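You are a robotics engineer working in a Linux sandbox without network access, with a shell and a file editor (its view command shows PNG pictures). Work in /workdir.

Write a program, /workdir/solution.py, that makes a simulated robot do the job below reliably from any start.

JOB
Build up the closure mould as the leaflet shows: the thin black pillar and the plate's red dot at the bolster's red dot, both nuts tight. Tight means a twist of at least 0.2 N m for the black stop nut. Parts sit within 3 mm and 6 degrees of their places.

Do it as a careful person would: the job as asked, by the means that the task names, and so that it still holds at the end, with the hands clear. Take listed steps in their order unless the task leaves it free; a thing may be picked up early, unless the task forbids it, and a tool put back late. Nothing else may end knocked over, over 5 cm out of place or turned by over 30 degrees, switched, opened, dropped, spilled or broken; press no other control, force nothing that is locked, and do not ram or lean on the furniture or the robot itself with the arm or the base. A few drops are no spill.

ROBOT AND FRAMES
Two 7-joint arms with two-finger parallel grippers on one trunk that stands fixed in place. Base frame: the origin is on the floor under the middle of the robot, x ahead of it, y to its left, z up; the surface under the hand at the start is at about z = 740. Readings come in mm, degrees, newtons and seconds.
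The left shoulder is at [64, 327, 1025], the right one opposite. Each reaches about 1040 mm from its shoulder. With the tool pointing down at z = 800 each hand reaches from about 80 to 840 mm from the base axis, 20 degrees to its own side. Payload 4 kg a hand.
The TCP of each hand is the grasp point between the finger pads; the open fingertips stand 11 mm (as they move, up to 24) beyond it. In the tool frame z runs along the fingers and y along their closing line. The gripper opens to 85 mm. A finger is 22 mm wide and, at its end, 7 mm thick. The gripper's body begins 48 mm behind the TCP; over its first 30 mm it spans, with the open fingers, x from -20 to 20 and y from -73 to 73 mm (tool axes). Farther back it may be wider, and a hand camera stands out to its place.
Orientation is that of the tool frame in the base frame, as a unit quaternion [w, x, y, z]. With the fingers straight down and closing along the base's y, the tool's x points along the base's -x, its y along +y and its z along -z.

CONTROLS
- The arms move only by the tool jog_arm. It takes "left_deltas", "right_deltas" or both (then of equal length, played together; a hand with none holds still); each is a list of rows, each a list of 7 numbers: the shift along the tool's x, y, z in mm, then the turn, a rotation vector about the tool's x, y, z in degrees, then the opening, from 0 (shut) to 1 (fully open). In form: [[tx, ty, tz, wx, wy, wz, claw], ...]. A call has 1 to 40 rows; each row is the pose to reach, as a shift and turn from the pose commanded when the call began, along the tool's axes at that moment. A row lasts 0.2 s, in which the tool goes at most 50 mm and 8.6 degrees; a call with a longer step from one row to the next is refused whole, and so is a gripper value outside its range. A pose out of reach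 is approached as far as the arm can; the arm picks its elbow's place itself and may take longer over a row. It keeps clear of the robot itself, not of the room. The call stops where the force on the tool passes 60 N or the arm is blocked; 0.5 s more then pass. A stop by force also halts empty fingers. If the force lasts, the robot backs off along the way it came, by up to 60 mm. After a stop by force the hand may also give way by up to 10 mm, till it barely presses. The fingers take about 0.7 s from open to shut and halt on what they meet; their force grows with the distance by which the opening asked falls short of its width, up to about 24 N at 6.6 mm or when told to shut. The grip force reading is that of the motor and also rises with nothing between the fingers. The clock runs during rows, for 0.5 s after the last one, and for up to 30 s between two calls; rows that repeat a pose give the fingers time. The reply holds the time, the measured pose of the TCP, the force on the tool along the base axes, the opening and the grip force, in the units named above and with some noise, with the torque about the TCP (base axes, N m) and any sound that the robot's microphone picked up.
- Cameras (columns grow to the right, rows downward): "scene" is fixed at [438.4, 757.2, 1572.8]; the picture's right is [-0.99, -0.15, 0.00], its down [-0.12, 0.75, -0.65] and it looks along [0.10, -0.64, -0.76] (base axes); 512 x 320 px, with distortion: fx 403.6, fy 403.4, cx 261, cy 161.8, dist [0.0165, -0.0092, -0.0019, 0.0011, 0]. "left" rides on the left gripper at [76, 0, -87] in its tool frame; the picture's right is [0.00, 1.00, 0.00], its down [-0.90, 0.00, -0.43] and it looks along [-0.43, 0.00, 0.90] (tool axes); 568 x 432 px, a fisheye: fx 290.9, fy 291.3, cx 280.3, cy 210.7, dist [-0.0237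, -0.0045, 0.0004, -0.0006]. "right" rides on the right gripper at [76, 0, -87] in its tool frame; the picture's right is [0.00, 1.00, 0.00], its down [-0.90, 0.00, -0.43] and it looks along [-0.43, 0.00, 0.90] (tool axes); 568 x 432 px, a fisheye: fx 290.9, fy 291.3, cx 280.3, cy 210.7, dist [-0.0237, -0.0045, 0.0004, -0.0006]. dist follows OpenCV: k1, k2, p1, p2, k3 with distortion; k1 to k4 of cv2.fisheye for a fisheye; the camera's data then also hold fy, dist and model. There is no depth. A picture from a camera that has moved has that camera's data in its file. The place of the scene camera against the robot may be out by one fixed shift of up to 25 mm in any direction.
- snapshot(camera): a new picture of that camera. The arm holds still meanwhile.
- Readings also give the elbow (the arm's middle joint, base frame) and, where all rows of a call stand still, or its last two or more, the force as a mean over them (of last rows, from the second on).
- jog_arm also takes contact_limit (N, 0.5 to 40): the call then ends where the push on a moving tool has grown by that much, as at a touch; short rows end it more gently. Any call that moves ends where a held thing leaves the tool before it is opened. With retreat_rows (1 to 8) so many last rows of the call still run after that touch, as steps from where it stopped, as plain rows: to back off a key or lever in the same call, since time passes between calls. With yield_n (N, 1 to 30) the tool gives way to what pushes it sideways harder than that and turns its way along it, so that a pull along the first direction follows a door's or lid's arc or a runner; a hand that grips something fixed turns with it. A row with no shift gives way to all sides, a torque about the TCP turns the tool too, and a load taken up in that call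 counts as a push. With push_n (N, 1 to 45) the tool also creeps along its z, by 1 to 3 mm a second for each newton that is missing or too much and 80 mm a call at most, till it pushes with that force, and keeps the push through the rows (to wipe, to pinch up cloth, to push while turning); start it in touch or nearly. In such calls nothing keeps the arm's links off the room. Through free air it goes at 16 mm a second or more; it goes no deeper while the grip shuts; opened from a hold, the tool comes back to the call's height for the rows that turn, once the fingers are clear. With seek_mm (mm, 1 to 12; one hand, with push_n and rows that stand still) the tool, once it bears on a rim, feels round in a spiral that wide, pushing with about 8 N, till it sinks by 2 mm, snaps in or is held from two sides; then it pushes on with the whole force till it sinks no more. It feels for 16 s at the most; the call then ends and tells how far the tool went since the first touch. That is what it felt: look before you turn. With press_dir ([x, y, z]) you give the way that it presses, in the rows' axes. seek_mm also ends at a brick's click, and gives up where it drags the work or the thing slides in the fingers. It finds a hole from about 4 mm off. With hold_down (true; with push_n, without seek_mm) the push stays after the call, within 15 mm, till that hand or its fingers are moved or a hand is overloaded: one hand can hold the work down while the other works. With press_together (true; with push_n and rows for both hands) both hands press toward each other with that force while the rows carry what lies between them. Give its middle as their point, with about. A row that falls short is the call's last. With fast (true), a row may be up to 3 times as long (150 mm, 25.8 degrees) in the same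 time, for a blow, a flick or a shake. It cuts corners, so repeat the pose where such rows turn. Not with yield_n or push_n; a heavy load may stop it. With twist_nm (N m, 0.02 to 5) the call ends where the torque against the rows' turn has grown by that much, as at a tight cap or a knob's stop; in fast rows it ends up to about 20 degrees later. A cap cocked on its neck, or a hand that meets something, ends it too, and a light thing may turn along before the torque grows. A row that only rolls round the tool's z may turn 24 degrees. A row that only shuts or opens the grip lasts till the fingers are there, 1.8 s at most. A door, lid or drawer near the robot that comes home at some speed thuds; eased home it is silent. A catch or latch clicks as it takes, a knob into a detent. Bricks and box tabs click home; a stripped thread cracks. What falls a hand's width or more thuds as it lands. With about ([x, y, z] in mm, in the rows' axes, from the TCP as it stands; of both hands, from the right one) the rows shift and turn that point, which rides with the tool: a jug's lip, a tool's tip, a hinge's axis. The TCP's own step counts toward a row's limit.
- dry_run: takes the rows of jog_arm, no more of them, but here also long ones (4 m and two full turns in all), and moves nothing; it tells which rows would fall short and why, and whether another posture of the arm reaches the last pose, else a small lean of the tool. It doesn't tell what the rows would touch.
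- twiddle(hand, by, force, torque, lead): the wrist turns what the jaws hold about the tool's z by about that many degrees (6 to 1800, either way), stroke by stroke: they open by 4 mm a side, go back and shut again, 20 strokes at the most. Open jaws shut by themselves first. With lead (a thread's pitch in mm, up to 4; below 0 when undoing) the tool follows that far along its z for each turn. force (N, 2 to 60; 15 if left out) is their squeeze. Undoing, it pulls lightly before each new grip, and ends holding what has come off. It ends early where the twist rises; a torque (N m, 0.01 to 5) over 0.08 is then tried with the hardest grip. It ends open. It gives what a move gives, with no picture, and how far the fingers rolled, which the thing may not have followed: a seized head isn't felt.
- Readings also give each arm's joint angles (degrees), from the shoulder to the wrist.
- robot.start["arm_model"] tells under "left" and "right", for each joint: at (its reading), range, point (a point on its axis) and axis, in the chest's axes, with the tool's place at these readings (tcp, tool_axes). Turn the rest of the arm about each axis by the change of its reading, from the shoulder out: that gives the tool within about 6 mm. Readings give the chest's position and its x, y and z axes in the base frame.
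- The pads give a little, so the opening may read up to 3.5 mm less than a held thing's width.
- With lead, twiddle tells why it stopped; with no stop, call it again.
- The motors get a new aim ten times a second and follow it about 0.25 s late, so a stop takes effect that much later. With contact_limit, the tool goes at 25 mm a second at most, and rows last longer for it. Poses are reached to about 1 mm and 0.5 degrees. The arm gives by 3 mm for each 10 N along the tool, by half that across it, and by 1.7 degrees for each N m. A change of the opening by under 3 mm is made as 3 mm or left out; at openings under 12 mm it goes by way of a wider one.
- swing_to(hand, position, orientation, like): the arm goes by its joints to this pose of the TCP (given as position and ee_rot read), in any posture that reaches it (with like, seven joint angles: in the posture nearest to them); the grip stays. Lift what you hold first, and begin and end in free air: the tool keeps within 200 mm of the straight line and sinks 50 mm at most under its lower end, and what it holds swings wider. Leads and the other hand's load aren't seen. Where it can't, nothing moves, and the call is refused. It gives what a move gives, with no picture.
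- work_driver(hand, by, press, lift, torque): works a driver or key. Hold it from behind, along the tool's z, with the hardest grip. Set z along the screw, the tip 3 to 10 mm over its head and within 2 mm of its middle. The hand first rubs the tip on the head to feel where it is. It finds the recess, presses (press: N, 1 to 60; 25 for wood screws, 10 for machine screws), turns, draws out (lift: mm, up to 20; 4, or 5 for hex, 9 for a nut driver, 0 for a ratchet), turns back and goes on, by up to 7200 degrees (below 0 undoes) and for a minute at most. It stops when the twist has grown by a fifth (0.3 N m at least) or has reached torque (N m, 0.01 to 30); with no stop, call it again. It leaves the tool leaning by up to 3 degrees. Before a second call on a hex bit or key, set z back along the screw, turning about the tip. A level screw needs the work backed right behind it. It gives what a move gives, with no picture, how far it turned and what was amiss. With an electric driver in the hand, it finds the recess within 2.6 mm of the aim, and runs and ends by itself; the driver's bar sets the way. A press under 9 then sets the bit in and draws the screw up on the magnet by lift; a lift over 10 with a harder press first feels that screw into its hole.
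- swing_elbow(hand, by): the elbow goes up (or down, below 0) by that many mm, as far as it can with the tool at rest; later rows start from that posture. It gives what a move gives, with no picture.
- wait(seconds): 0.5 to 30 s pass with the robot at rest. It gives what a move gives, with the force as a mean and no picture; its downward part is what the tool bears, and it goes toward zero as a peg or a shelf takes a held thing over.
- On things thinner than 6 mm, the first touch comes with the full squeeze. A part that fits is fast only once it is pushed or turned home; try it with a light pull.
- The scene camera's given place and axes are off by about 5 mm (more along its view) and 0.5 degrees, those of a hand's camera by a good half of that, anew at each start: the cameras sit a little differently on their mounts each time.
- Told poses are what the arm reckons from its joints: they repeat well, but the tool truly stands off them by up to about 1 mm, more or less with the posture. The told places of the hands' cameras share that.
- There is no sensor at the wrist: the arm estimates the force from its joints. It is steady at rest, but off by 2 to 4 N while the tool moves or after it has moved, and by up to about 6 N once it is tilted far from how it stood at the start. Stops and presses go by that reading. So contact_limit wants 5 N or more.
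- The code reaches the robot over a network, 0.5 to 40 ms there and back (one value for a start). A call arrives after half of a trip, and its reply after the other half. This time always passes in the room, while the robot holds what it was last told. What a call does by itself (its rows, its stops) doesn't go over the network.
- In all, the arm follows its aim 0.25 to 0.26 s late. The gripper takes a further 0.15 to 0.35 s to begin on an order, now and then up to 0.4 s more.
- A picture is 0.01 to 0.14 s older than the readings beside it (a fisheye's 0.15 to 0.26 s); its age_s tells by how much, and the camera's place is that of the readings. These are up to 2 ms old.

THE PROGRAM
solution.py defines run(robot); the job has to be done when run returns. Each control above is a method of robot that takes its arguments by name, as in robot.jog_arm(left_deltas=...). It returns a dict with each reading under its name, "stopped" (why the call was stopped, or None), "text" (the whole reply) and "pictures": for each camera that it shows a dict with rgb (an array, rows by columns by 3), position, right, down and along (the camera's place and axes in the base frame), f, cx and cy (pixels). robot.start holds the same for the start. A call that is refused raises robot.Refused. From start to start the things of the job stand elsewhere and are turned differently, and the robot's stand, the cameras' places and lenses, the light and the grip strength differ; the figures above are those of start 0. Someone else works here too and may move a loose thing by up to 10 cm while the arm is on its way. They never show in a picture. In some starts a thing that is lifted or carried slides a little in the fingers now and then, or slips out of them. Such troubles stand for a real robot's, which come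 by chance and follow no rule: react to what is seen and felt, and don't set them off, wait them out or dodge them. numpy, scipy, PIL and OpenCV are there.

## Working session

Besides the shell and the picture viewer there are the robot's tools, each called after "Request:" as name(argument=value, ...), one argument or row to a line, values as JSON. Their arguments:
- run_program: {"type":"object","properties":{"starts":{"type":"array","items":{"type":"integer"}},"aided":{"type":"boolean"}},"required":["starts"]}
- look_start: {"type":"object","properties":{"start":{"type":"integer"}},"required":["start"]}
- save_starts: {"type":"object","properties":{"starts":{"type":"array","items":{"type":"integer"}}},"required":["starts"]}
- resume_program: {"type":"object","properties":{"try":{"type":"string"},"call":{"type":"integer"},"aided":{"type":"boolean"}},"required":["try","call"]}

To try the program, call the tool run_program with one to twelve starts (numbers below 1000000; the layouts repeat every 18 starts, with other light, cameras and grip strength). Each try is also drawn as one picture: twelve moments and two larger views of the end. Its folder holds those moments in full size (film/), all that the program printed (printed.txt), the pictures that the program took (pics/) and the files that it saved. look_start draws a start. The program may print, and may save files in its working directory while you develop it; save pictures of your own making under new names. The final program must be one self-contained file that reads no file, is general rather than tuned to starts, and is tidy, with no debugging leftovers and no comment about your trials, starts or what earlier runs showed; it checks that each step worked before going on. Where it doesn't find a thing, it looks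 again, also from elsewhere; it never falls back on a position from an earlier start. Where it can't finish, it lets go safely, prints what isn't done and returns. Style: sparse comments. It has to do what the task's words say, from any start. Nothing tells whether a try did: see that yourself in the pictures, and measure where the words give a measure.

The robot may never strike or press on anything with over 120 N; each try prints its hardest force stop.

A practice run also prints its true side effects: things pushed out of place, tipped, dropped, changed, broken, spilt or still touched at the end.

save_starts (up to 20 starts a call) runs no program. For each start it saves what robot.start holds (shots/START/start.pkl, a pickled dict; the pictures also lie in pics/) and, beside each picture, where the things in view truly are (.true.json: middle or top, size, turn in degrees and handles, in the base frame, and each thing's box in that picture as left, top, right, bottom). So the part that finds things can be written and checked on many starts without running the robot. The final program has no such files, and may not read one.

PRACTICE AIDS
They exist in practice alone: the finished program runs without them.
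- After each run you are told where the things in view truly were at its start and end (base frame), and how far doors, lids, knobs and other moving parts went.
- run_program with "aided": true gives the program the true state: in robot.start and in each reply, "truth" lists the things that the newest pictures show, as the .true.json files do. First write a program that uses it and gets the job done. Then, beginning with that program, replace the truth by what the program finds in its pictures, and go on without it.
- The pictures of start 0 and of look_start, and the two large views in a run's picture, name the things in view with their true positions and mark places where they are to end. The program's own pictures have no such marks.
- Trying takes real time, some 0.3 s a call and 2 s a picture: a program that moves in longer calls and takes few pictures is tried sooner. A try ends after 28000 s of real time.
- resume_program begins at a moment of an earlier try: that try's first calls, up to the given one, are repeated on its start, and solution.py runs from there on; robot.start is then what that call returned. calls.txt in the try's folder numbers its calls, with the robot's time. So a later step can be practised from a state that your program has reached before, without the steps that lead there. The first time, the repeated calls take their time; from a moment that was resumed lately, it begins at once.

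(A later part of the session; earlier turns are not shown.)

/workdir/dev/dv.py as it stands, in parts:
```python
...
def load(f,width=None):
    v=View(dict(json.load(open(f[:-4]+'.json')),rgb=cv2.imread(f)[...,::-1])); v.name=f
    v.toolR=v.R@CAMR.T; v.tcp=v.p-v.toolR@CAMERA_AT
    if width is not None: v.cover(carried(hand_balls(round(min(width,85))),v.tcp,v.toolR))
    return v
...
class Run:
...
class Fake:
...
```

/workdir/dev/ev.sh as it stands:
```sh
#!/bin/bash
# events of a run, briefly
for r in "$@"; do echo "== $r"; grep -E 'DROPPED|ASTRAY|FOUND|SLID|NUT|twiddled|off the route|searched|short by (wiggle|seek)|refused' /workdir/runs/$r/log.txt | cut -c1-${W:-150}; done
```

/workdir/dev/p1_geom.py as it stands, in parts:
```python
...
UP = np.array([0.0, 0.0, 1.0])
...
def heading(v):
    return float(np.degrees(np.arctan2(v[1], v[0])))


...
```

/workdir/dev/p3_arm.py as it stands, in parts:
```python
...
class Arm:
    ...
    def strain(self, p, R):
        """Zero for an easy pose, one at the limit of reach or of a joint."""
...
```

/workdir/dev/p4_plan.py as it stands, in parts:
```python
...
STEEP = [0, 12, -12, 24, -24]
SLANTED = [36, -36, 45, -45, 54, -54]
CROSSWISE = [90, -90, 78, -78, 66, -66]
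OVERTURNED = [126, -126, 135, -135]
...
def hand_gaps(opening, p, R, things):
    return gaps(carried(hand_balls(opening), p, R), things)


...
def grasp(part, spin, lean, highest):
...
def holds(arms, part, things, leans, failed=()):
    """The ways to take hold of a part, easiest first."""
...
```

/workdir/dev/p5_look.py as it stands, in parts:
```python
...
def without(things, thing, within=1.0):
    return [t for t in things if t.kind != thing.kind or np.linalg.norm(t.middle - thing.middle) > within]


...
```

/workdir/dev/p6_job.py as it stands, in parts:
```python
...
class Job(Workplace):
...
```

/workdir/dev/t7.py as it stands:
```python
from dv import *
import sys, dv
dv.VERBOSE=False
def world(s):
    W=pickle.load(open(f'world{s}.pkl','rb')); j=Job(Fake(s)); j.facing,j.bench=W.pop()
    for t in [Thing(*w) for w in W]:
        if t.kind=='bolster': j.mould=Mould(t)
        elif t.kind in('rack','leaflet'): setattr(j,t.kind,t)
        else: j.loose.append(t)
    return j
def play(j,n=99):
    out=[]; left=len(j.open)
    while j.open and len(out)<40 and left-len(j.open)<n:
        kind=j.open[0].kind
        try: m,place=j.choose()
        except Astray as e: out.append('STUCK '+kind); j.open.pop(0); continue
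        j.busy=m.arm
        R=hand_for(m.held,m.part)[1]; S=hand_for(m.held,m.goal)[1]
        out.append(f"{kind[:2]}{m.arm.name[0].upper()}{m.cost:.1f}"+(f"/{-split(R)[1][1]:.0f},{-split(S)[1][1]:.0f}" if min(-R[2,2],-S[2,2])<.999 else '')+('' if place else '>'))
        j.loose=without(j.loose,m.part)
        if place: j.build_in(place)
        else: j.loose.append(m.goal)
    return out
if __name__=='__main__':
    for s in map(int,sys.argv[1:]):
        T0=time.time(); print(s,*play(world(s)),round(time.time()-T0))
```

```bash
cd /workdir/dev; ./ev.sh 011_start11 011_start16 011_start9 011_start2 | cut -c1-140
```

```text
== 011_start11
[44 125s] DROPPED core [531.09 236.06 906.66]
[45 126s] ASTRAY the core slipped out of the fingers
[53 138s]   FOUND core [492.22 313.68 752.66] 93.0 true err [ 1.2 -1.3 -0.3]
[65 167s]   short by wiggle -0.36
[80 194s]   short by wiggle -3.89
[113 263s] ASTRAY the fingers did not close on the core
[121 278s]   FOUND core [500.45 311.86 752.49] 93.0 true err [ 2.4 -0.1 -0.5]
[160 374s]   short by wiggle -0.59
[211 466s]   in hand thin pillar [ 1.01 -0.08 -0.05] [-0.05 -0.23  0.  ] 0.49 [ 2.99 -0.14 -2.11] [-0.16 -0.26  0.  ] 0.62 SLID true err [-1
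[213 467s]   in hand thin pillar [ 0.11  0.14 -0.5 ] [-0.07 -0.08 -0.  ] 0.64 [ 1.12  0.14 -1.53] [-0.06 -0.19 -0.  ] 0.72 SLID true err [-2
[219 477s]   short by wiggle 20.51
[220 489s]   short by seek -4.76
[245 539s]   in hand spring [ 0.98  0.93 -0.27] [ 0.04 -0.15 -0.  ] 0.63 [ 1.65  0.95 -1.33] [ 0.03 -1.99 -0.  ] 0.74 SLID true err [ 0.1 -2
[247 541s]   in hand spring [-0.16  0.17  0.14] [ 0.01 -0.07 -0.  ] 0.73 [-0.54  0.26  0.73] [-0.01 -0.93 -0.  ] 0.83 SLID true err [ 0.6 -1
[264 570s]   in hand spring [0.4  0.38 0.54] [0.02 0.01 0.  ] 0.19 [-0.17  0.72  1.34] [0.04 3.01 0.01] 0.36 SLID true err [-0.4 -0.2  0.3]
[266 572s]   in hand spring [ 0.11  0.31 -0.42] [ 0.02 -0.06 -0.  ] 0.38 [ 0.58  0.53 -1.12] [ 0.02 -4.22 -0.01] 0.55 SLID true err [-1.4  0
[310 653s] DROPPED ring [ 613.66 -269.8   873.01]
[311 655s] ASTRAY the ring slipped out of the fingers
[319 669s]   FOUND ring [ 619.28 -267.14  748.17] 0.0 true err [1.3 0.9 0.2]
[355 742s]   in hand ring [0.21 0.96 0.07] [ 0.02 -0.2  -0.  ] 0.53 [0.21 1.04 0.04] [ 0.   -0.55 -0.  ] 0.61 SLID true err [-0.5 -0.6  0.3]
[384 805s] DROPPED nut [413.61  59.66 795.66]
[385 806s] ASTRAY the nut slipped out of the fingers
[394 827s]   FOUND nut [382.32  54.17 750.02] 73.74 true err 
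[396 849s]   off the route None
[425 917s] NUT off 3.5 touch [-0.07 -0.42  6.69] [ 1.  -0.2  2.2]
[426 921s] NUT   stroke [4.23 0.88 5.09] [ 6.9 -1.1  4.4] [0.15, 0.12, 0.04] None
[427 923s] NUT   pull True [4.23 0.88 5.09] [ 9.2 -2.9 -4.6]
[431 930s] NUT off 2.5 touch [2.13 0.88 5.49] [1.1 0.5 0.8]
[432 935s] NUT   stroke [3.63 0.58 4.99] [2.3 0.5 4.1] [-0.03, -0.2, 0.09] None
[433 937s] NUT   pull True [3.63 0.68 4.99] [ 6.  -1.9 -4.4]
[438 944s] NUT off 1.5 touch [0.63 0.98 5.59] [ 19.   -4.5 -26.3]
[439 948s] NUT   stroke [2.73 0.88 4.69] [10.4  4.2  4.7] [0.14, 0.2, 0.04] None
[440 951s] NUT   pull True [2.73 0.88 4.69] [12.8  2.1 -4.3]
[445 958s] NUT off 0.0 touch [-0.57  0.88  5.59] [ 16.9   0.1 -26.2]
[446 962s] NUT   stroke [1.13 0.88 4.79] [7.7 6.5 3.6] [0.49, -0.09, 0.07] None
[447 964s] NUT   pull True [1.13 0.88 4.79] [10.3  4.4 -5.3]
== 011_start16
[61 157s]   short by wiggle 0.35
[94 221s] DROPPED core [843.29 125.49 820.37]
[95 223s] ASTRAY the core slipped out of the fingers
[103 232s]   FOUND core [842.65 124.6  776.17] 0.0 true err [-1.4  0.6  0.2]
[111 253s]   in hand core [-0.52  0.13 -0.08] [-0.05  0.36  0.22] 0.4 [-1.46  0.4   4.99] [-0.16 -0.96  1.17] 0.68 SLID true err [ 0.2 -0.3 
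[117 263s]   short by wiggle 4.36
[119 281s]   short by seek 4.14
[126 292s]   short by wiggle 17.64
[128 311s]   short by seek 15.61
[136 322s]   short by wiggle 16.49
[138 341s]   short by seek 14.61
[139 343s] ASTRAY the core does not go in
[141 347s]   in hand core [-1.84 -0.35  0.86] [ 0.05 -0.78  0.43] 0.48 [ 5.51 -0.23  2.47] [  0.03 -13.23   1.95] 0.73 SLID true err [ 1.7 -
[157 384s]   FOUND core [ 465.66 -257.8   776.24] 0.0 true err [-1.3  1.2  0.2]
[165 406s]   in hand core [ 0.31 -0.53  0.06] [ 0.12 -0.05 -0.08] 0.61 [ 0.39 -0.49  0.01] [ 0.17 -0.13 -0.12] 0.7 SLID true err [-1.7  0.6 
[220 508s]   in hand thin pillar [ 0.74 -0.14 -0.14] [-0.07 -0.28  0.  ] 0.39 [ 3.15 -0.24 -2.93] [ 0.02  0.04 -0.  ] 0.58 SLID true err [-3
[222 510s]   in hand thin pillar [-0.06  0.4  -0.35] [ 0.1  -0.08  0.  ] 0.54 [ 0.22  0.38 -0.93] [ 0.09  0.27 -0.  ] 0.64 SLID true err [-3
[228 520s]   short by wiggle -0.87
[240 547s] ASTRAY the thin pillar does not show in its place
[249 567s]   FOUND thin pillar [480.33 -51.16 746.72] 89.8 true err [-0.7  0.8 -0.3]
[281 641s] DROPPED thin pillar [511.46 115.06 856.37]
[282 643s] ASTRAY the thin pillar slipped out of the fingers
[290 656s]   FOUND thin pillar [479.13 237.57 746.94] 89.67 true err [-0.9  0.6 -0.1]
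[325 734s]   in hand spring [-1.45 -0.09 -1.42] [-0.01  0.05 -0.  ] 0.43 [ 0.47  0.17 -6.47] [-0.04 -1.82  0.  ] 0.68 SLID true err [-1.5  1
[342 764s]   in hand spring [ 0.28 -0.73 -0.36] [-0.04 -0.3   0.  ] 0.51 [ 1.41 -0.53 -1.58] [ 0.01 -0.46  0.  ] 0.64 SLID true err [-2.4 -1
[383 846s] DROPPED plate [ 648.37 -388.76  930.95]
[384 848s] ASTRAY the plate slipped out of the fingers
[418 918s]   short by wiggle 4.94
[420 936s]   short by seek 3.54
[435 960s] DROPPED ring [456.45 -34.11 785.22]
[436 962s] ASTRAY the ring slipped out of the fingers
[445 983s]   FOUND ring [450.78 -17.12 747.96] 0.0 true err [-1.2  0.9 -0. ]
[493 1090s]   in hand nut [ 1.9  -0.03 -0.96] [0.03 0.3  0.  ] 0.62 [ 0.84 -0.06 -1.67] [0.01 5.39 0.  ] 0.83 SLID true err 
[511 1120s] NUT off 3.5 touch [0.07 0.27 7.62] [-0.9 -0.9  3.4]
[512 1124s] NUT   stroke [-0.23  0.67  7.42] [-0.1  0.6  3.6] [0.1, -0.04, 0.05] None
[513 1126s] NUT   pull True [ 0.07 -0.33 12.32] [-0.7  1.7  0.4]
[514 1126s]   in hand nut [ 0.48  1.42 -0.13] [ 0.12  0.39 -0.  ] 0.66 [ 0.77  1.46 -0.59] [ 0.05  1.35 -0.  ] 0.75 SLID true err 
[516 1132s] NUT off 2.5 touch [ 0.17 -0.53  7.92] [-1.6 -0.4  1.8]
[517 1136s] NUT   stroke [0.67 0.37 7.72] [-0.9 -0.7  5.8] [0.12, -0.02, 0.08] None
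[518 1138s] NUT   pull True [-0.13 -0.23 12.12] [0.6 1.1 1.9]
[523 1146s] NUT off 1.5 touch [0.67 1.67 7.12] [-1.1  0.3  0.7]
[524 1150s] NUT   stroke [1.57 2.77 6.62] [0.2 2.  3.7] [0.23, -0.29, 0.11] None
[525 1152s] NUT   pull True [1.57 2.87 6.62] [ 2.4  3.4 -3.1]
[530 1162s] NUT off 0.0 touch [-0.23 -0.33  8.62] [-1.2  0.8  1.6]
[531 1166s] NUT   stroke [1.67 2.07 8.02] [3.1 2.7 6. ] [0.05, -0.3, 0.14] None
[532 1168s] NUT   pull True [1.67 2.17 8.02] [ 5.8  4.7 -2.8]
== 011_start9
[121 245s] DROPPED pillar [482.16 660.98 836.49]
[122 247s] ASTRAY the pillar slipped out of the fingers
[153 304s]   in hand thin pillar [ 0.51  0.57 -0.51] [-0.01 -0.53 -0.  ] 0.41 [ 2.75  0.55 -1.93] [-0.15 -2.06  0.  ] 0.51 SLID true err [-3
[158 311s]   short by wiggle -3.29
[208 406s]   in hand spring [0.89 0.28 0.39] [ 0.02 -0.12  0.  ] 0.38 [ 1.53  0.53 -1.24] [ 0.03 -0.36  0.  ] 0.48 SLID true err [-0.7 -2.3 
[224 435s]   off the route stopped in row 7 (left hand): the arm was blocked; the commanded pose is now the measured one
[228 446s]   in hand plate [-3.74  0.69  0.34] [0.29 2.41 1.22] 0.18 [-1.55  1.17 -1.15] [ 0.3  12.7   1.26] 0.45 SLID true err 
[247 483s]   short by wiggle 5.19
[249 501s]   short by seek 4.09
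[293 578s]   in hand ring [0.91 0.51 0.34] [ 0.01 -0.08  0.  ] 0.42 [ 1.35  0.66 -0.98] [ 0.    1.73 -0.  ] 0.52 SLID true err [-0.3 -1.5 -0
[319 624s] DROPPED ring [816.32  68.57 783.28]
[320 626s] ASTRAY the ring slipped out of the fingers
[329 645s]   FOUND ring [812.73  62.13 748.  ] 0.0 true err [-0.3 -0.9 -0. ]
[392 774s] NUT off 3.5 touch [0.08 0.22 6.55] [-0.6  1.2 -0.1]
[393 778s] NUT   stroke [0.88 0.02 6.45] [-0.6  0.1  6.7] [-0.02, -0.01, 0.18] None
[394 780s] NUT   pull True [0.18 0.02 9.35] [-1.   0.8 -1.1]
[397 787s] NUT off 2.5 touch [-0.02  0.32  6.35] [0.6 0.4 1.3]
[398 791s] NUT   stroke [1.38 0.02 6.45] [ 0.2 -0.3  4.3] [0.02, 0.1, 0.22] None
[399 793s] NUT   pull True [-0.02  0.02  8.85] [-1.2  0.3 -0.4]
[402 800s] NUT off 1.5 touch [-2.12  1.12  5.95] [0.7 0.4 0. ]
[403 804s] NUT   stroke [-1.92  1.22  5.75] [-0.9  0.3  5.4] [0.0, 0.33, 0.04] None
[404 806s] NUT   pull True [-1.92  1.22  5.85] [ 2.7  0.9 -9.4]
[405 806s]   in hand nut [ 0.09 -0.1  -0.42] [ 0.02  0.27 -0.  ] 0.49 [ 0.12 -0.12 -0.6 ] [-0.01  1.48 -0.  ] 0.61 SLID true err 
[409 814s] NUT off 0.0 touch [-1.12  0.92 12.35] [-1.9  2.3 -6.1]
[410 818s] NUT   stroke [-0.32  1.32 11.65] [-4.8 -0.4  3.4] [0.4, -0.17, -0.03] None
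[411 820s] NUT   pull True [-0.42  1.32 11.65] [ 0.9  2.4 -1.8]
[412 820s]   in hand nut [-1.75  0.04 -0.98] [ 0.01  0.06 -0.  ] 0.33 [-0.45 -0.1  -5.33] [ 0.01  2.77 -0.  ] 0.47 SLID true err 
== 011_start2
[59 142s] DROPPED core [705.47  33.93 905.8 ]
[60 143s] ASTRAY the core slipped out of the fingers
[108 261s]   FOUND core [873.9  306.49 752.69] 93.0 true err [-1.1 -0.5 -0.3]
[119 290s]   short by wiggle -1.94
[135 314s] ASTRAY there is no way to take the core to its place
[143 326s]   FOUND core [873.75 305.6  752.77] 93.0 true err [-1.2 -1.4 -0.2]
[143 326s] ASTRAY there is no way to take the core to its place
[151 346s]   FOUND core [861.2  297.97 752.67] 93.0 true err [-13.8  -9.   -0.3]
[151 346s] ASTRAY there is no way to take the core to its place
[244 561s] ASTRAY no core is at hand
[291 672s]   FOUND core [874.31 304.2  752.63] 93.0 true err [-0.7 -2.8 -0.4]
[291 672s] ASTRAY there is no way to take the core to its place
[299 690s]   FOUND core [873.48 305.15 752.69] 93.0 true err [-1.5 -1.9 -0.3]
[299 690s] ASTRAY there is no way to take the core to its place
[345 791s]   FOUND pillar [856.09 284.71 781.46] 0.57 true err [113.1  60.7  -5.5]
[392 900s] ASTRAY no core is at hand
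[439 1011s]   FOUND core [873.08 304.35 754.04] 100.57 true err [-1.9 -2.7  1. ]
[439 1011s] ASTRAY there is no way to take the core to its place
[447 1029s]   FOUND core [873.12 305.23 752.73] 93.0 true err [-1.9 -1.8 -0.3]
[447 1029s] ASTRAY there is no way to take the core to its place
[455 1046s]   FOUND core [861.17 298.33 752.73] 93.0 true err [-13.8  -8.7  -0.3]
[455 1046s] ASTRAY there is no way to take the core to its place
[547 1242s]   FOUND pillar [854.45 286.43 781.5 ] 0.25 true err [111.4  62.4  -5.5]
[556 1269s] ASTRAY no core is at hand
[603 1382s]   FOUND core [874.17 305.74 752.67] 93.0 true err [-0.8 -1.3 -0.3]
[603 1382s] ASTRAY there is no way to take the core to its place
[611 1401s]   FOUND core [874.19 304.34 752.67] 93.0 true err [-0.8 -2.7 -0.3]
[611 1401s] ASTRAY there is no way to take the core to its place
[619 1419s]   FOUND core [861.24 298.11 752.67] 93.0 true err [-13.8  -8.9  -0.3]
[619 1419s] ASTRAY there is no way to take the core to its place
[635 1452s]   FOUND core [861.91 297.52 752.65] 93.0 true err [-13.1  -9.5  -0.3]
[635 1452s] ASTRAY there is no way to take the core to its place
[681 1549s]   FOUND pillar [854.42 286.83 781.49] 0.45 true err [111.4  62.8  -5.5]
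```

```bash
ls /workdir/runs/011_start16 /workdir/runs/011_start16/film; cat /workdir/shots/0/pics/000_scene.true.json | python -c "
import json,sys
d=json.load(sys.stdin)
for t in d['things']: print({k:v for k,v in t.items() if k!='box'})
print([k for k in d])"
```

```text
/workdir/runs/011_start16:
calls.txt
film
film.png
log.txt
notes.pkl
pics
pictures.pkl
printed.txt
solution.py

/workdir/runs/011_start16/film:
00_0s.png
01_42s.png
02_71s.png
03_125s.png
04_179s.png
05_253s.png
06_358s.png
07_500s.png
08_702s.png
09_918s.png
10_1020s.png
11_1177s.png
{'name': 'thin black pillar', 'centre': [724.0, 302.0, 787.0], 'size': [14.0, 14.0, 83.0], 'yaw': -77.0, 'tilt': 0, 'foot_top_z': [746.0, 829.0]}
{'name': 'die spring', 'centre': [546.0, -18.0, 752.0], 'size': [26.0, 26.0, 25.0], 'yaw': -125.0, 'tilt': 0, 'foot_top_z': [740.0, 765.0]}
{'name': 'guide pillar', 'centre': [736.0, 252.0, 787.0], 'size': [16.0, 16.0, 83.0], 'yaw': -77.0, 'tilt': 0, 'foot_top_z': [746.0, 829.0]}
{'name': 'die spring', 'centre': [680.0, -108.0, 752.0], 'size': [26.0, 26.0, 25.0], 'yaw': -93.0, 'tilt': 0, 'foot_top_z': [740.0, 765.0]}
{'name': 'guide pillar', 'centre': [700.0, 404.0, 787.0], 'size': [16.0, 16.0, 83.0], 'yaw': -77.0, 'tilt': 0, 'foot_top_z': [746.0, 829.0]}
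{'name': 'die spring', 'centre': [541.0, -183.0, 752.0], 'size': [26.0, 26.0, 25.0], 'yaw': -7.0, 'tilt': 0, 'foot_top_z': [740.0, 765.0]}
{'name': 'guide pillar', 'centre': [712.0, 353.0, 787.0], 'size': [16.0, 16.0, 83.0], 'yaw': -77.0, 'tilt': 0, 'foot_top_z': [746.0, 829.0]}
{'name': 'die spring', 'centre': [502.0, -135.0, 752.0], 'size': [26.0, 26.0, 25.0], 'yaw': 88.0, 'tilt': 0, 'foot_top_z': [740.0, 765.0]}
{'name': 'mould core', 'centre': [517.0, 424.0, 776.0], 'size': [28.0, 28.0, 72.0], 'yaw': -164.0, 'tilt': 0, 'foot_top_z': [740.0, 812.0]}
{'name': 'stripper ring', 'centre': [470.0, -53.0, 748.0], 'size': [35.0, 35.0, 16.0], 'yaw': -132.0, 'tilt': 0, 'foot_top_z': [740.0, 756.0]}
{'name': 'mould core', 'centre': [493.0, 120.0, 776.0], 'size': [28.0, 28.0, 72.0], 'yaw': 88.0, 'tilt': 0, 'foot_top_z': [740.0, 812.0]}
{'name': 'stripper ring', 'centre': [583.0, -104.0, 748.0], 'size': [35.0, 35.0, 16.0], 'yaw': 17.0, 'tilt': 0, 'foot_top_z': [740.0, 756.0]}
{'name': 'mould core', 'centre': [631.0, 244.0, 776.0], 'size': [28.0, 28.0, 72.0], 'yaw': -170.0, 'tilt': 0, 'foot_top_z': [740.0, 812.0]}
{'name': 'stripper ring', 'centre': [606.0, -168.0, 748.0], 'size': [35.0, 35.0, 16.0], 'yaw': -112.0, 'tilt': 0, 'foot_top_z': [740.0, 756.0]}
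{'name': 'mould core', 'centre': [730.0, 37.0, 776.0], 'size': [28.0, 28.0, 72.0], 'yaw': -62.0, 'tilt': 0, 'foot_top_z': [740.0, 812.0]}
{'name': 'stripper ring', 'centre': [603.0, -359.0, 748.0], 'size': [35.0, 35.0, 16.0], 'yaw': 4.0, 'tilt': 0, 'foot_top_z': [740.0, 756.0]}
['time_s', 'things']
```

View /workdir/runs/011_start2/film.png

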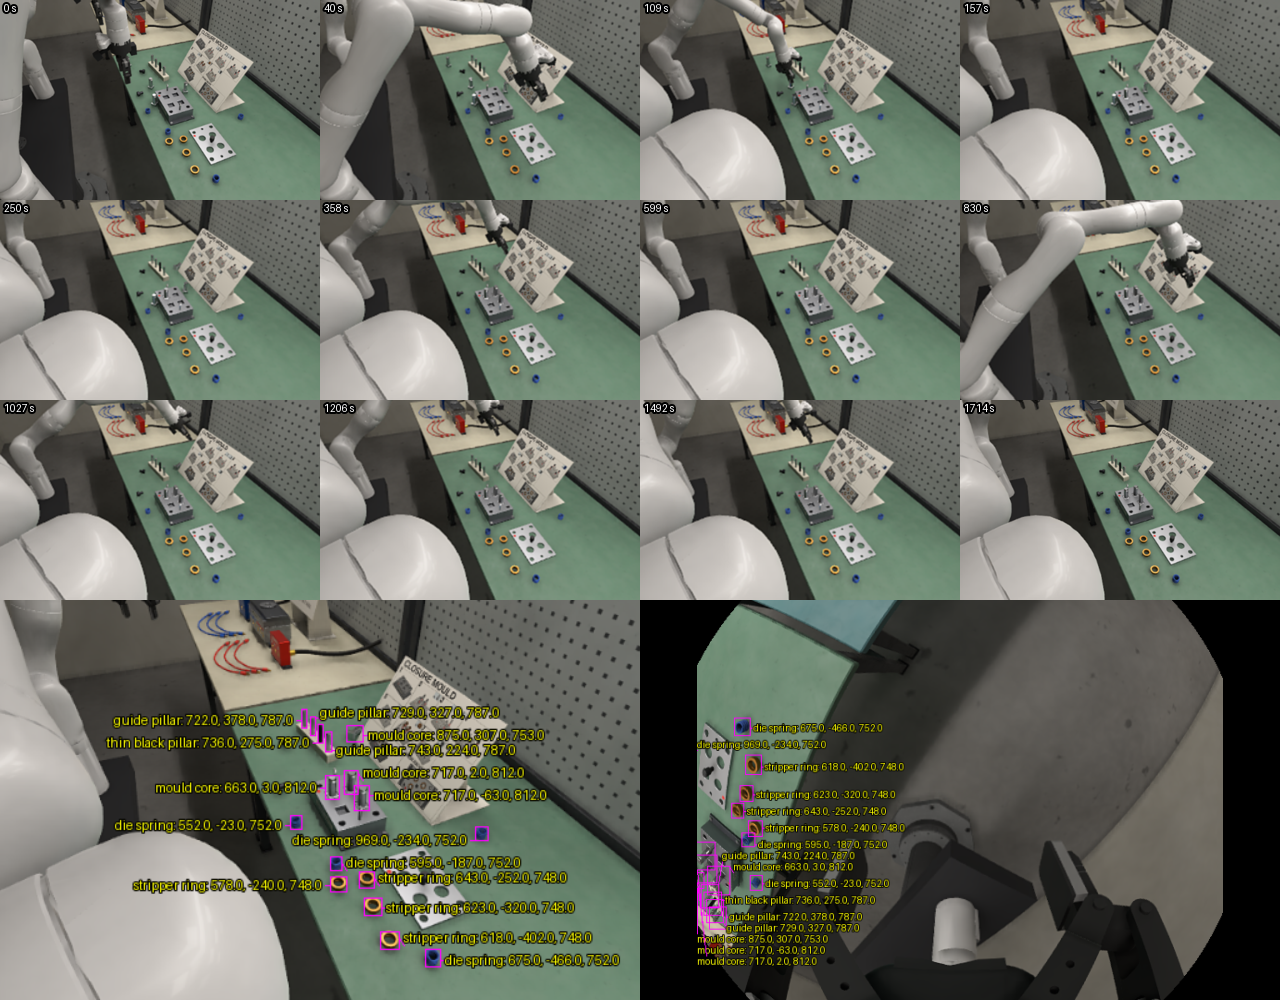

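```bash
cd /workdir/dev; cat > t30.py <<'E'
from t7 import *
r=Run('011_start2')
c,tag,ts=[n for n in r.notes if n[1]=='recover' and n[0]==143][0]
j=Job(Fake(2))
for t in ts: print(t.kind,np.round(t.middle),round(t.yaw),round(t.tilt), round(heading(t.R[:,2])))
part=[t for t in ts if t.kind=='core' and not t.upright][0]
th=without(ts,part)
for leans in (STEEP+SLANTED,CROSSWISE,OVERTURNED):
    H=holds(j.arms,part,th,leans)
    print(leans,[(round(h.cost,1),h.arm.name) for h in H])
for lean in STEEP+SLANTED+CROSSWISE+OVERTURNED:
  for spin in range(0,360,15):
    p,R=grasp(part,spin,lean,42)
    if R[2,2]>-.48 or abs(R[2,1])>.14: continue
    print(lean,spin,np.round(R[:,2],2),[(round(a.strain(p,R),2),round(a.strain(p+90*UP,R),2)) for a in j.arms],np.round(hand_gaps(34,p,R,th).min(),1))
a=j.arms[0]; print(a.shoulder,a.upper,a.fore,a.hand)
E
python t30.py
```

```text
bolster [689. -32. 787.] -90 0 0
core [662.   1. 812.] -90 0 0
core [716.   1. 812.] -90 0 0
core [716. -65. 812.] -90 0 0
leaflet [942.  55. 870.] -87 30 3
stand [866.  51. 830.] 3 0 0
rack [733. 299. 755.] 97 0 0
plate [ 753. -308.  761.] -89 0 0
pillar [742. 223. 788.] 0 0 -17
thin pillar [736. 274. 788.] 0 0 -65
pillar [729. 326. 788.] 0 0 -58
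pillar [722. 377. 788.] 0 0 151
spring [ 595. -186.  752.] -1 0 0
spring [ 969. -233.  752.] -1 0 0
spring [ 676. -466.  752.] -1 0 0
spring [551. -24. 752.] -1 0 0
ring [ 578. -239.  748.] -1 0 0
ring [ 619. -402.  748.] -1 0 0
ring [ 643. -251.  748.] -1 0 0
ring [ 624. -320.  748.] -1 0 0
nut [635. 331. 754.] -34 90 -34
nut [556. 125. 754.] -174 90 -174
core [874. 306. 753.] -148 93 32
[0, 12, -12, 24, -24, 36, -36, 45, -45, 54, -54] []
[90, -90, 78, -78, 66, -66] []
[126, -126, 135, -135] []
36 0 [-0.71 -0.45 -0.54] [(np.float64(7.97), np.float64(7.89)), (np.float64(13.23), np.float64(13.17))] -10.2
-36 180 [-0.71 -0.45 -0.54] [(np.float64(7.97), np.float64(7.89)), (np.float64(13.23), np.float64(13.17))] 4.8
45 0 [-0.63 -0.4  -0.67] [(np.float64(7.34), np.float64(7.33)), (np.float64(12.55), np.float64(12.54))] 5.0
-45 180 [-0.63 -0.4  -0.67] [(np.float64(7.34), np.float64(7.33)), (np.float64(12.55), np.float64(12.54))] 5.0
54 0 [-0.53 -0.34 -0.78] [(np.float64(6.63), np.float64(6.69)), (np.float64(11.77), np.float64(11.82))] 5.1
-54 180 [-0.53 -0.34 -0.78] [(np.float64(6.63), np.float64(6.69)), (np.float64(11.77), np.float64(11.82))] 5.1
90 0 [-0.04 -0.03 -1.  ] [(np.float64(3.32), np.float64(3.54)), (np.float64(7.95), np.float64(8.12))] -8.9
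-90 180 [-0.04 -0.03 -1.  ] [(np.float64(3.32), np.float64(3.54)), (np.float64(7.95), np.float64(8.12))] -8.9
78 0 [-0.22 -0.14 -0.97] [(np.float64(4.48), np.float64(4.67)), (np.float64(9.32), np.float64(9.46))] -1.6
-78 180 [-0.22 -0.14 -0.97] [(np.float64(4.48), np.float64(4.67)), (np.float64(9.32), np.float64(9.46))] -1.6
66 0 [-0.38 -0.24 -0.89] [(np.float64(5.6), np.float64(5.73)), (np.float64(10.6), np.float64(10.71))] 5.1
-66 180 [-0.38 -0.24 -0.89] [(np.float64(5.6), np.float64(5.73)), (np.float64(10.6), np.float64(10.71))] 5.1
126 0 [ 0.46  0.29 -0.84] [(np.float64(0.59), np.float64(0.74)), (np.float64(4.57), np.float64(4.69))] -9.4
-126 180 [ 0.46  0.29 -0.84] [(np.float64(0.59), np.float64(0.74)), (np.float64(4.57), np.float64(4.69))] -9.4
135 0 [ 0.56  0.36 -0.74] [(np.float64(0.13), np.float64(0.0)), (np.float64(3.69), np.float64(3.75))] -9.7
-135 180 [ 0.56  0.36 -0.74] [(np.float64(0.13), np.float64(0.23)), (np.float64(3.69), np.float64(3.75))] -9.7
[  60.   330.  1024.8] 420.8902588561536 314.3715158852659 309.5008077533886
```

```bash
cd /workdir/runs; for r in 005* 006* 007* 008* 010* 011*; do echo "== $r picks $(grep -c '^\[.*MOVE' $r/log.txt) last $(tail -1 $r/log.txt | cut -c1-14)"; grep -n 'left the tool' $r/log.txt | cut -c1-110; done; cd ../dev; python - <<'E'
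import pickle
C=pickle.load(open('cases.pkl','rb')); print(len(C), type(C[0]), [type(x) for x in C[0]] if not isinstance(C[0],dict) else C[0].keys())
E
cat t25.py | head -40
```

```text
== 005_start0 picks  last 
== 005_start2 picks  last 
== 005_start3 picks  last 
== 005_start9 picks  last 
== 006_start0 picks 0 last right -90 0.0 
== 006_start11 picks 0 last right -90 0.0 
== 006_start16 picks 0 last right -90 0.0 
== 006_start2 picks 0 last right -90 0.0 
== 006_start3 picks 0 last right 450 0.02
== 006_start9 picks 0 last left -450 0.04
== 007_start5 picks 7 last [148 311s] AST
207:[148 311s]     mv l 6  to [666.8 135.2 878.8] err [  0.3   0.6 -14.8] [ 0.2 -0.  -0.1] F [ 0.  -0.4 -3. ] 
== 008_start2 picks 8 last [260 622s]   f
132:[98 227s]     mv l 10  to [733.9  45.6 900.7] err [ 1.1 21.4  3.4] [0.5 0.1 2.1] F [-0.3  0.   1. ] w 0.0 
== 008_start3 picks 21 last [377 1202s]   
== 008_start5 picks 8 last [169 464s]    
113:[85 210s]     mv l 6  to [687.8  32.5 858.1] err [-0.1  0.   0.2] [-0.1  0.2 -0.1] F [-0.5 -0.7 -1.5] w 0.
== 010_start11 picks  last 
== 011_start11 picks 25 last [451 975s]    
57:[43 124s]   text jog_arm left joints allow a turn about the tool's z of: [230.0, -220.0] | heard: thud | st
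58:[43 124s]     mv l 20  to [513.9 -48.1 884.3] err [ 17.9 284.   54.8] [ 0.2 -0.1 52.2] F [ 1.  -0.9 -0.3] w
160:[111 260s]     mv l 2  to [466.4 330.6 777.2] err [-0.3  0.2  0.4] [-0.1  0.1  0. ] F [-0.1  1.1  1.8] w 0
449:[309 652s]     mv r 18  to [513.4 -47.7 904.8] err [ 100.1 -222.    -7.7] [-0.  -0.1 15.1] F [ 0.6 -0.3 -2
561:[383 804s]     mv r 6  to [421.7  56.9 823.3] err [-0.   0.9 -7.9] [ 0.2 -0.  -0. ] F [-0.7 -0.2 -0.9] w 0
== 011_start16 picks 28 last [536 1177s]   
128:[93 220s]     mv l 6  to [838.4 127.6 860.6] err [ 0.3  0.3 -6.2] [ 0.1 -0.1 -0. ] F [ 0.9 -0.4 -2.1] w 0.
404:[280 640s]     mv l 14  to [543.2  -4.  899.2] err [-31.6 118.7  -1.5] [ 0.3 -0.1 13. ] F [-1.2  0.5 -1.8]
556:[382 845s]   text jog_arm right joints allow a turn about the tool's z of: [260.0, -140.0] | heard: thud |
557:[382 845s]     mv r 23  to [589.  -80.1 919.8] err [  59.4 -308.5   36.3] [  0.1  -0.1 -42.3] F [-0.1 -0.3
631:[434 959s]     mv r 6  to [456.1 -34.3 822. ] err [  0.   -0.2 -12. ] [-0.1 -0.2 -0. ] F [-1.1  0.6  0.5] 
== 011_start2 picks 4 last [753 1714s]   
78:[58 140s]   text jog_arm left joints allow a turn about the tool's z of: [190.0, -190.0] | heard: thud | st
79:[58 140s]     mv l 23  to [714.5   2.2 885.8] err [-11.   32.4  54. ] [ 0.  -0.3  7.9] F [0.3 0.9 0.5] w 0.
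== 011_start9 picks 25 last [415 830s]    
168:[120 244s]     mv l 6  to [483.  660.7 878.5] err [-0.5  0.2 -0.5] [0.2 0.1 0. ] F [-0.9 -0.7  1. ] w 0.0 
454:[318 623s]     mv l 6  to [808.1  71.1 821.9] err [  0.   -0.2 -13.8] [-0.   0.2 -0.2] F [-1.1  0.9  1.1] 
65 <class 'dict'> dict_keys(['run', 'ks', 'tag', 'kind', 'drop', 'target', 'known'])
from t20 import *
ims=[]
for i in map(int,sys.argv[1:]):
    c,views,known,tg=setup(i)
    G=[Thing(*g[:3]) for g in pickle.load(open(f'/tmp/h{i}.pkl','rb'))]
    for v in views: ims.append(draw(v,[G[0]]+([tg] if tg else []),k=3,crop=60,g=.8))
show(ims,4)grep: 005_start0/log.txt: No such file or directory
tail: cannot open '005_start0/log.txt' for reading: No such file or directory
grep: 005_start0/log.txt: No such file or directory
grep: 005_start2/log.txt: No such file or directory
tail: cannot open '005_start2/log.txt' for reading: No such file or directory
grep: 005_start2/log.txt: No such file or directory
grep: 005_start3/log.txt: No such file or directory
tail: cannot open '005_start3/log.txt' for reading: No such file or directory
grep: 005_start3/log.txt: No such file or directory
grep: 005_start9/log.txt: No such file or directory
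tail: cannot open '005_start9/log.txt' for reading: No such file or directory
grep: 005_start9/log.txt: No such file or directory
grep: 010_start11/log.txt: No such file or directory
tail: cannot open '010_start11/log.txt' for reading: No such file or directory
grep: 010_start11/log.txt: No such file or directory
```

```bash
cd /workdir/runs; for r in 007* 008* 011*; do echo "== $r"; grep -E 'MOVE|left the tool|DROPPED' $r/log.txt | awk '/MOVE/{n++; printf "%s ", substr($4,1,2)} /left the tool/&&!/text/{printf "[X] "} END{print ""}'; done; sed -n 40,62p 011_start11/log.txt | cut -c1-330; cat ../dev/t20.py | head -30
```

```text
== 007_start5
co co co co pi pi pi [X] 
== 008_start2
co co co co pi [X] pi pi pi 
== 008_start3
co co co co pi pi pi th sp sp sp sp pl ri ri ri ri nu nu nu nu 
== 008_start5
co co co co [X] co co co co 
== 011_start11
co [X] co co co co [X] co co co pi pi pi th sp sp sp sp pl ri [X] ri ri ri ri nu [X] nu nu 
== 011_start16
co co co co [X] co co pi pi pi th th th th [X] th th sp sp sp sp pl [X] pl ri ri [X] ri ri ri nu nu 
== 011_start2
co co [X] co co 
== 011_start9
co co co co pi pi pi [X] pi th sp sp sp sp pl pl ri ri ri ri ri [X] ri ri nu nu nu 
[36 95s]   slot 0.0 0.63
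[36 95s]   slot 0.74 0.52
[36 95s]   slot 0.01 0.77
[36 95s]   slot 0.0 0.76
[36 95s]   found spring 0.91/0.59(429,-314) 0.90/0.48(654,-82) 0.89/0.48(496,-428) 0.87/0.49(649,-17)
[36 95s]   found ring 0.97/0.75(395,-65) 0.92/0.60(615,-267) 0.87/0.60(429,-257) 0.63/0.68(505,-304)
[36 95s]   found core 0.84/0.71(425,-138) 0.74/0.75(454,415) 0.76/0.62(537,315) 0.74/0.59(755,266) 0.50/0.20(736,209) 0.46/0.22(737,169) 0.48/0.14(794,-191) 0.43/0.17(759,211)
[36 95s]   found nut 0.74/0.86(415,59) 0.79/0.76(493,205) 0.57/0.24(471,-22) 0.57/0.24(471,-131) 0.58/0.16(470,-100) 0.57/0.14(470,-75)
[36 95s] MOVE core left [536.54 314.78 776.27] tilt 0.0 to [513.61 -47.68 776.04] 0.0 cost 0.01 final True pick 4.82 [0. 0. 0.] put -60.02 [ 0.  0. -0.]
[36 95s]   route [ 0.    0.    0.   76.82]
[37 114s]     mv l 23  to [536.5 314.8 887.3] err [-0.1  0.1  0.3] [ 0.2 -0.2 -0.1] F [ 1.1 -1.1  0.1] w 52.4 q [ 24  34  34  95 -22  57  13] 
[38 114s]   seen core [-0.3  -0.49  0.09] 0.62 true err [ 1.2 -0.7  0.4]
[39 116s]     mv l 5  to [536.2 314.3 857.3] err [ 0.2  0.5 -0.1] [-0.1  0.2  0.1] F [0.2 0.7 0.3] w 42.6 q [ 22  37  33  97 -24  53  13] 
[40 118s]     mv l 11 {'contact_limit': 9} to [536.2 314.3 808.4] err [0.5 0.5 0.2] [-0.1  0.1  0.1] F [-0.8 -1.7 -0.2] w 42.6 q [ 21  42  31  99 -28  47  16] 
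[41 120s]     mv l 2  to [536.4 314.4 808.5] err [0.3 0.4 0.1] [-0.1  0.1  0.1] F [-0.4 -1.3 -0.3] w 21.7 q [ 21  42  31  99 -28  47  16] 
[42 122s]     mv l 6  to [536.5 314.6 858.5] err [-0.1 -0.5  0.8] [-0.1  0.1  0.1] F [ 1.1  0.5 -3.1] w 21.7 q [ 23  37  33  97 -24  54  13] 
[42 122s]   route [80.    0.    0.   35.26]
[43 124s]   text jog_arm left joints allow a turn about the tool's z of: [230.0, -220.0] | heard: thud | stopped in row 6 (left hand): the held thing left the tool; the commanded pose is now the measured one
[43 124s]     mv l 20  to [513.9 -48.1 884.3] err [ 17.9 284.   54.8] [ 0.2 -0.1 52.2] F [ 1.  -0.9 -0.3] w 0.0 q [ 32  31  32  90 -18  65  12] stopped in row 6 (left hand): the held thing left the tool; the commanded pose is now the measured one
[44 125s]   text wait 
[44 125s] DROPPED core [531.09 236.06 906.66]
[45 126s]     mv l 6  to [531.6 236.  988.9] err [-0.3 -0.6  0.2] [-0.  -0.1  0. ] F [ 0.3  0.9 -1.5] w 0.0 q [ 32  28  33  84 -15  72  10] 
[45 126s] ASTRAY the core slipped out of the fingers
from dv import *
import dv,sys; dv.VERBOSE=False
cv2.setNumThreads(1)
cases=pickle.load(open('cases.pkl','rb')); runs={}
def setup(i):
    c=cases[i]
    r=runs.setdefault(c['run'],None) or Run(c['run']); runs[c['run']]=r
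    return c,[r.view(k) for k in c['ks']],[Thing(*t) for t in c['known']],c['target'] and Thing(*c['target'])
def err(f,t):
    d=f.R[:,2]@t.R[:,2]
    if f.kind in('pillar','thin pillar','spring'): d=abs(d)
    return np.linalg.norm(f.middle-t.middle),np.degrees(np.arccos(np.clip(d,-1,1)))
def region(c,half=260):
    x,y,_=c['drop']
    return np.vstack([grid(x-half,x+half,y-half,y+half,TABLE+z,4).reshape(-1,3) for z in range(8,130,4)])
def one(i):
    c,views,known,tg=setup(i)
    if tg is None: return ''
    t0=time.time(); h=Hunt(views,c['kind'],known); F=h.best(region(c),8)
    true=h.merit(tg.middle[None],tg.R[None,:,2])[0]
    return f"{i} {c['kind']} z{tg.middle[2]:.0f} t{np.degrees(np.arccos(tg.R[2,2])):.0f} true {true:.2f} | "+' '.join('%.2f:%.0f/%.0f'%(f.score,*err(f,tg)) for f in F[:5])+f' {time.time()-t0:.0f}s'
if __name__=='__main__':
    import multiprocessing as mp
    sel=[int(a) for a in sys.argv[1:]] or range(len(cases))
    with mp.Pool(2) as p:
        for l in p.imap(one,sel):
            if l: print(l,flush=True)
```

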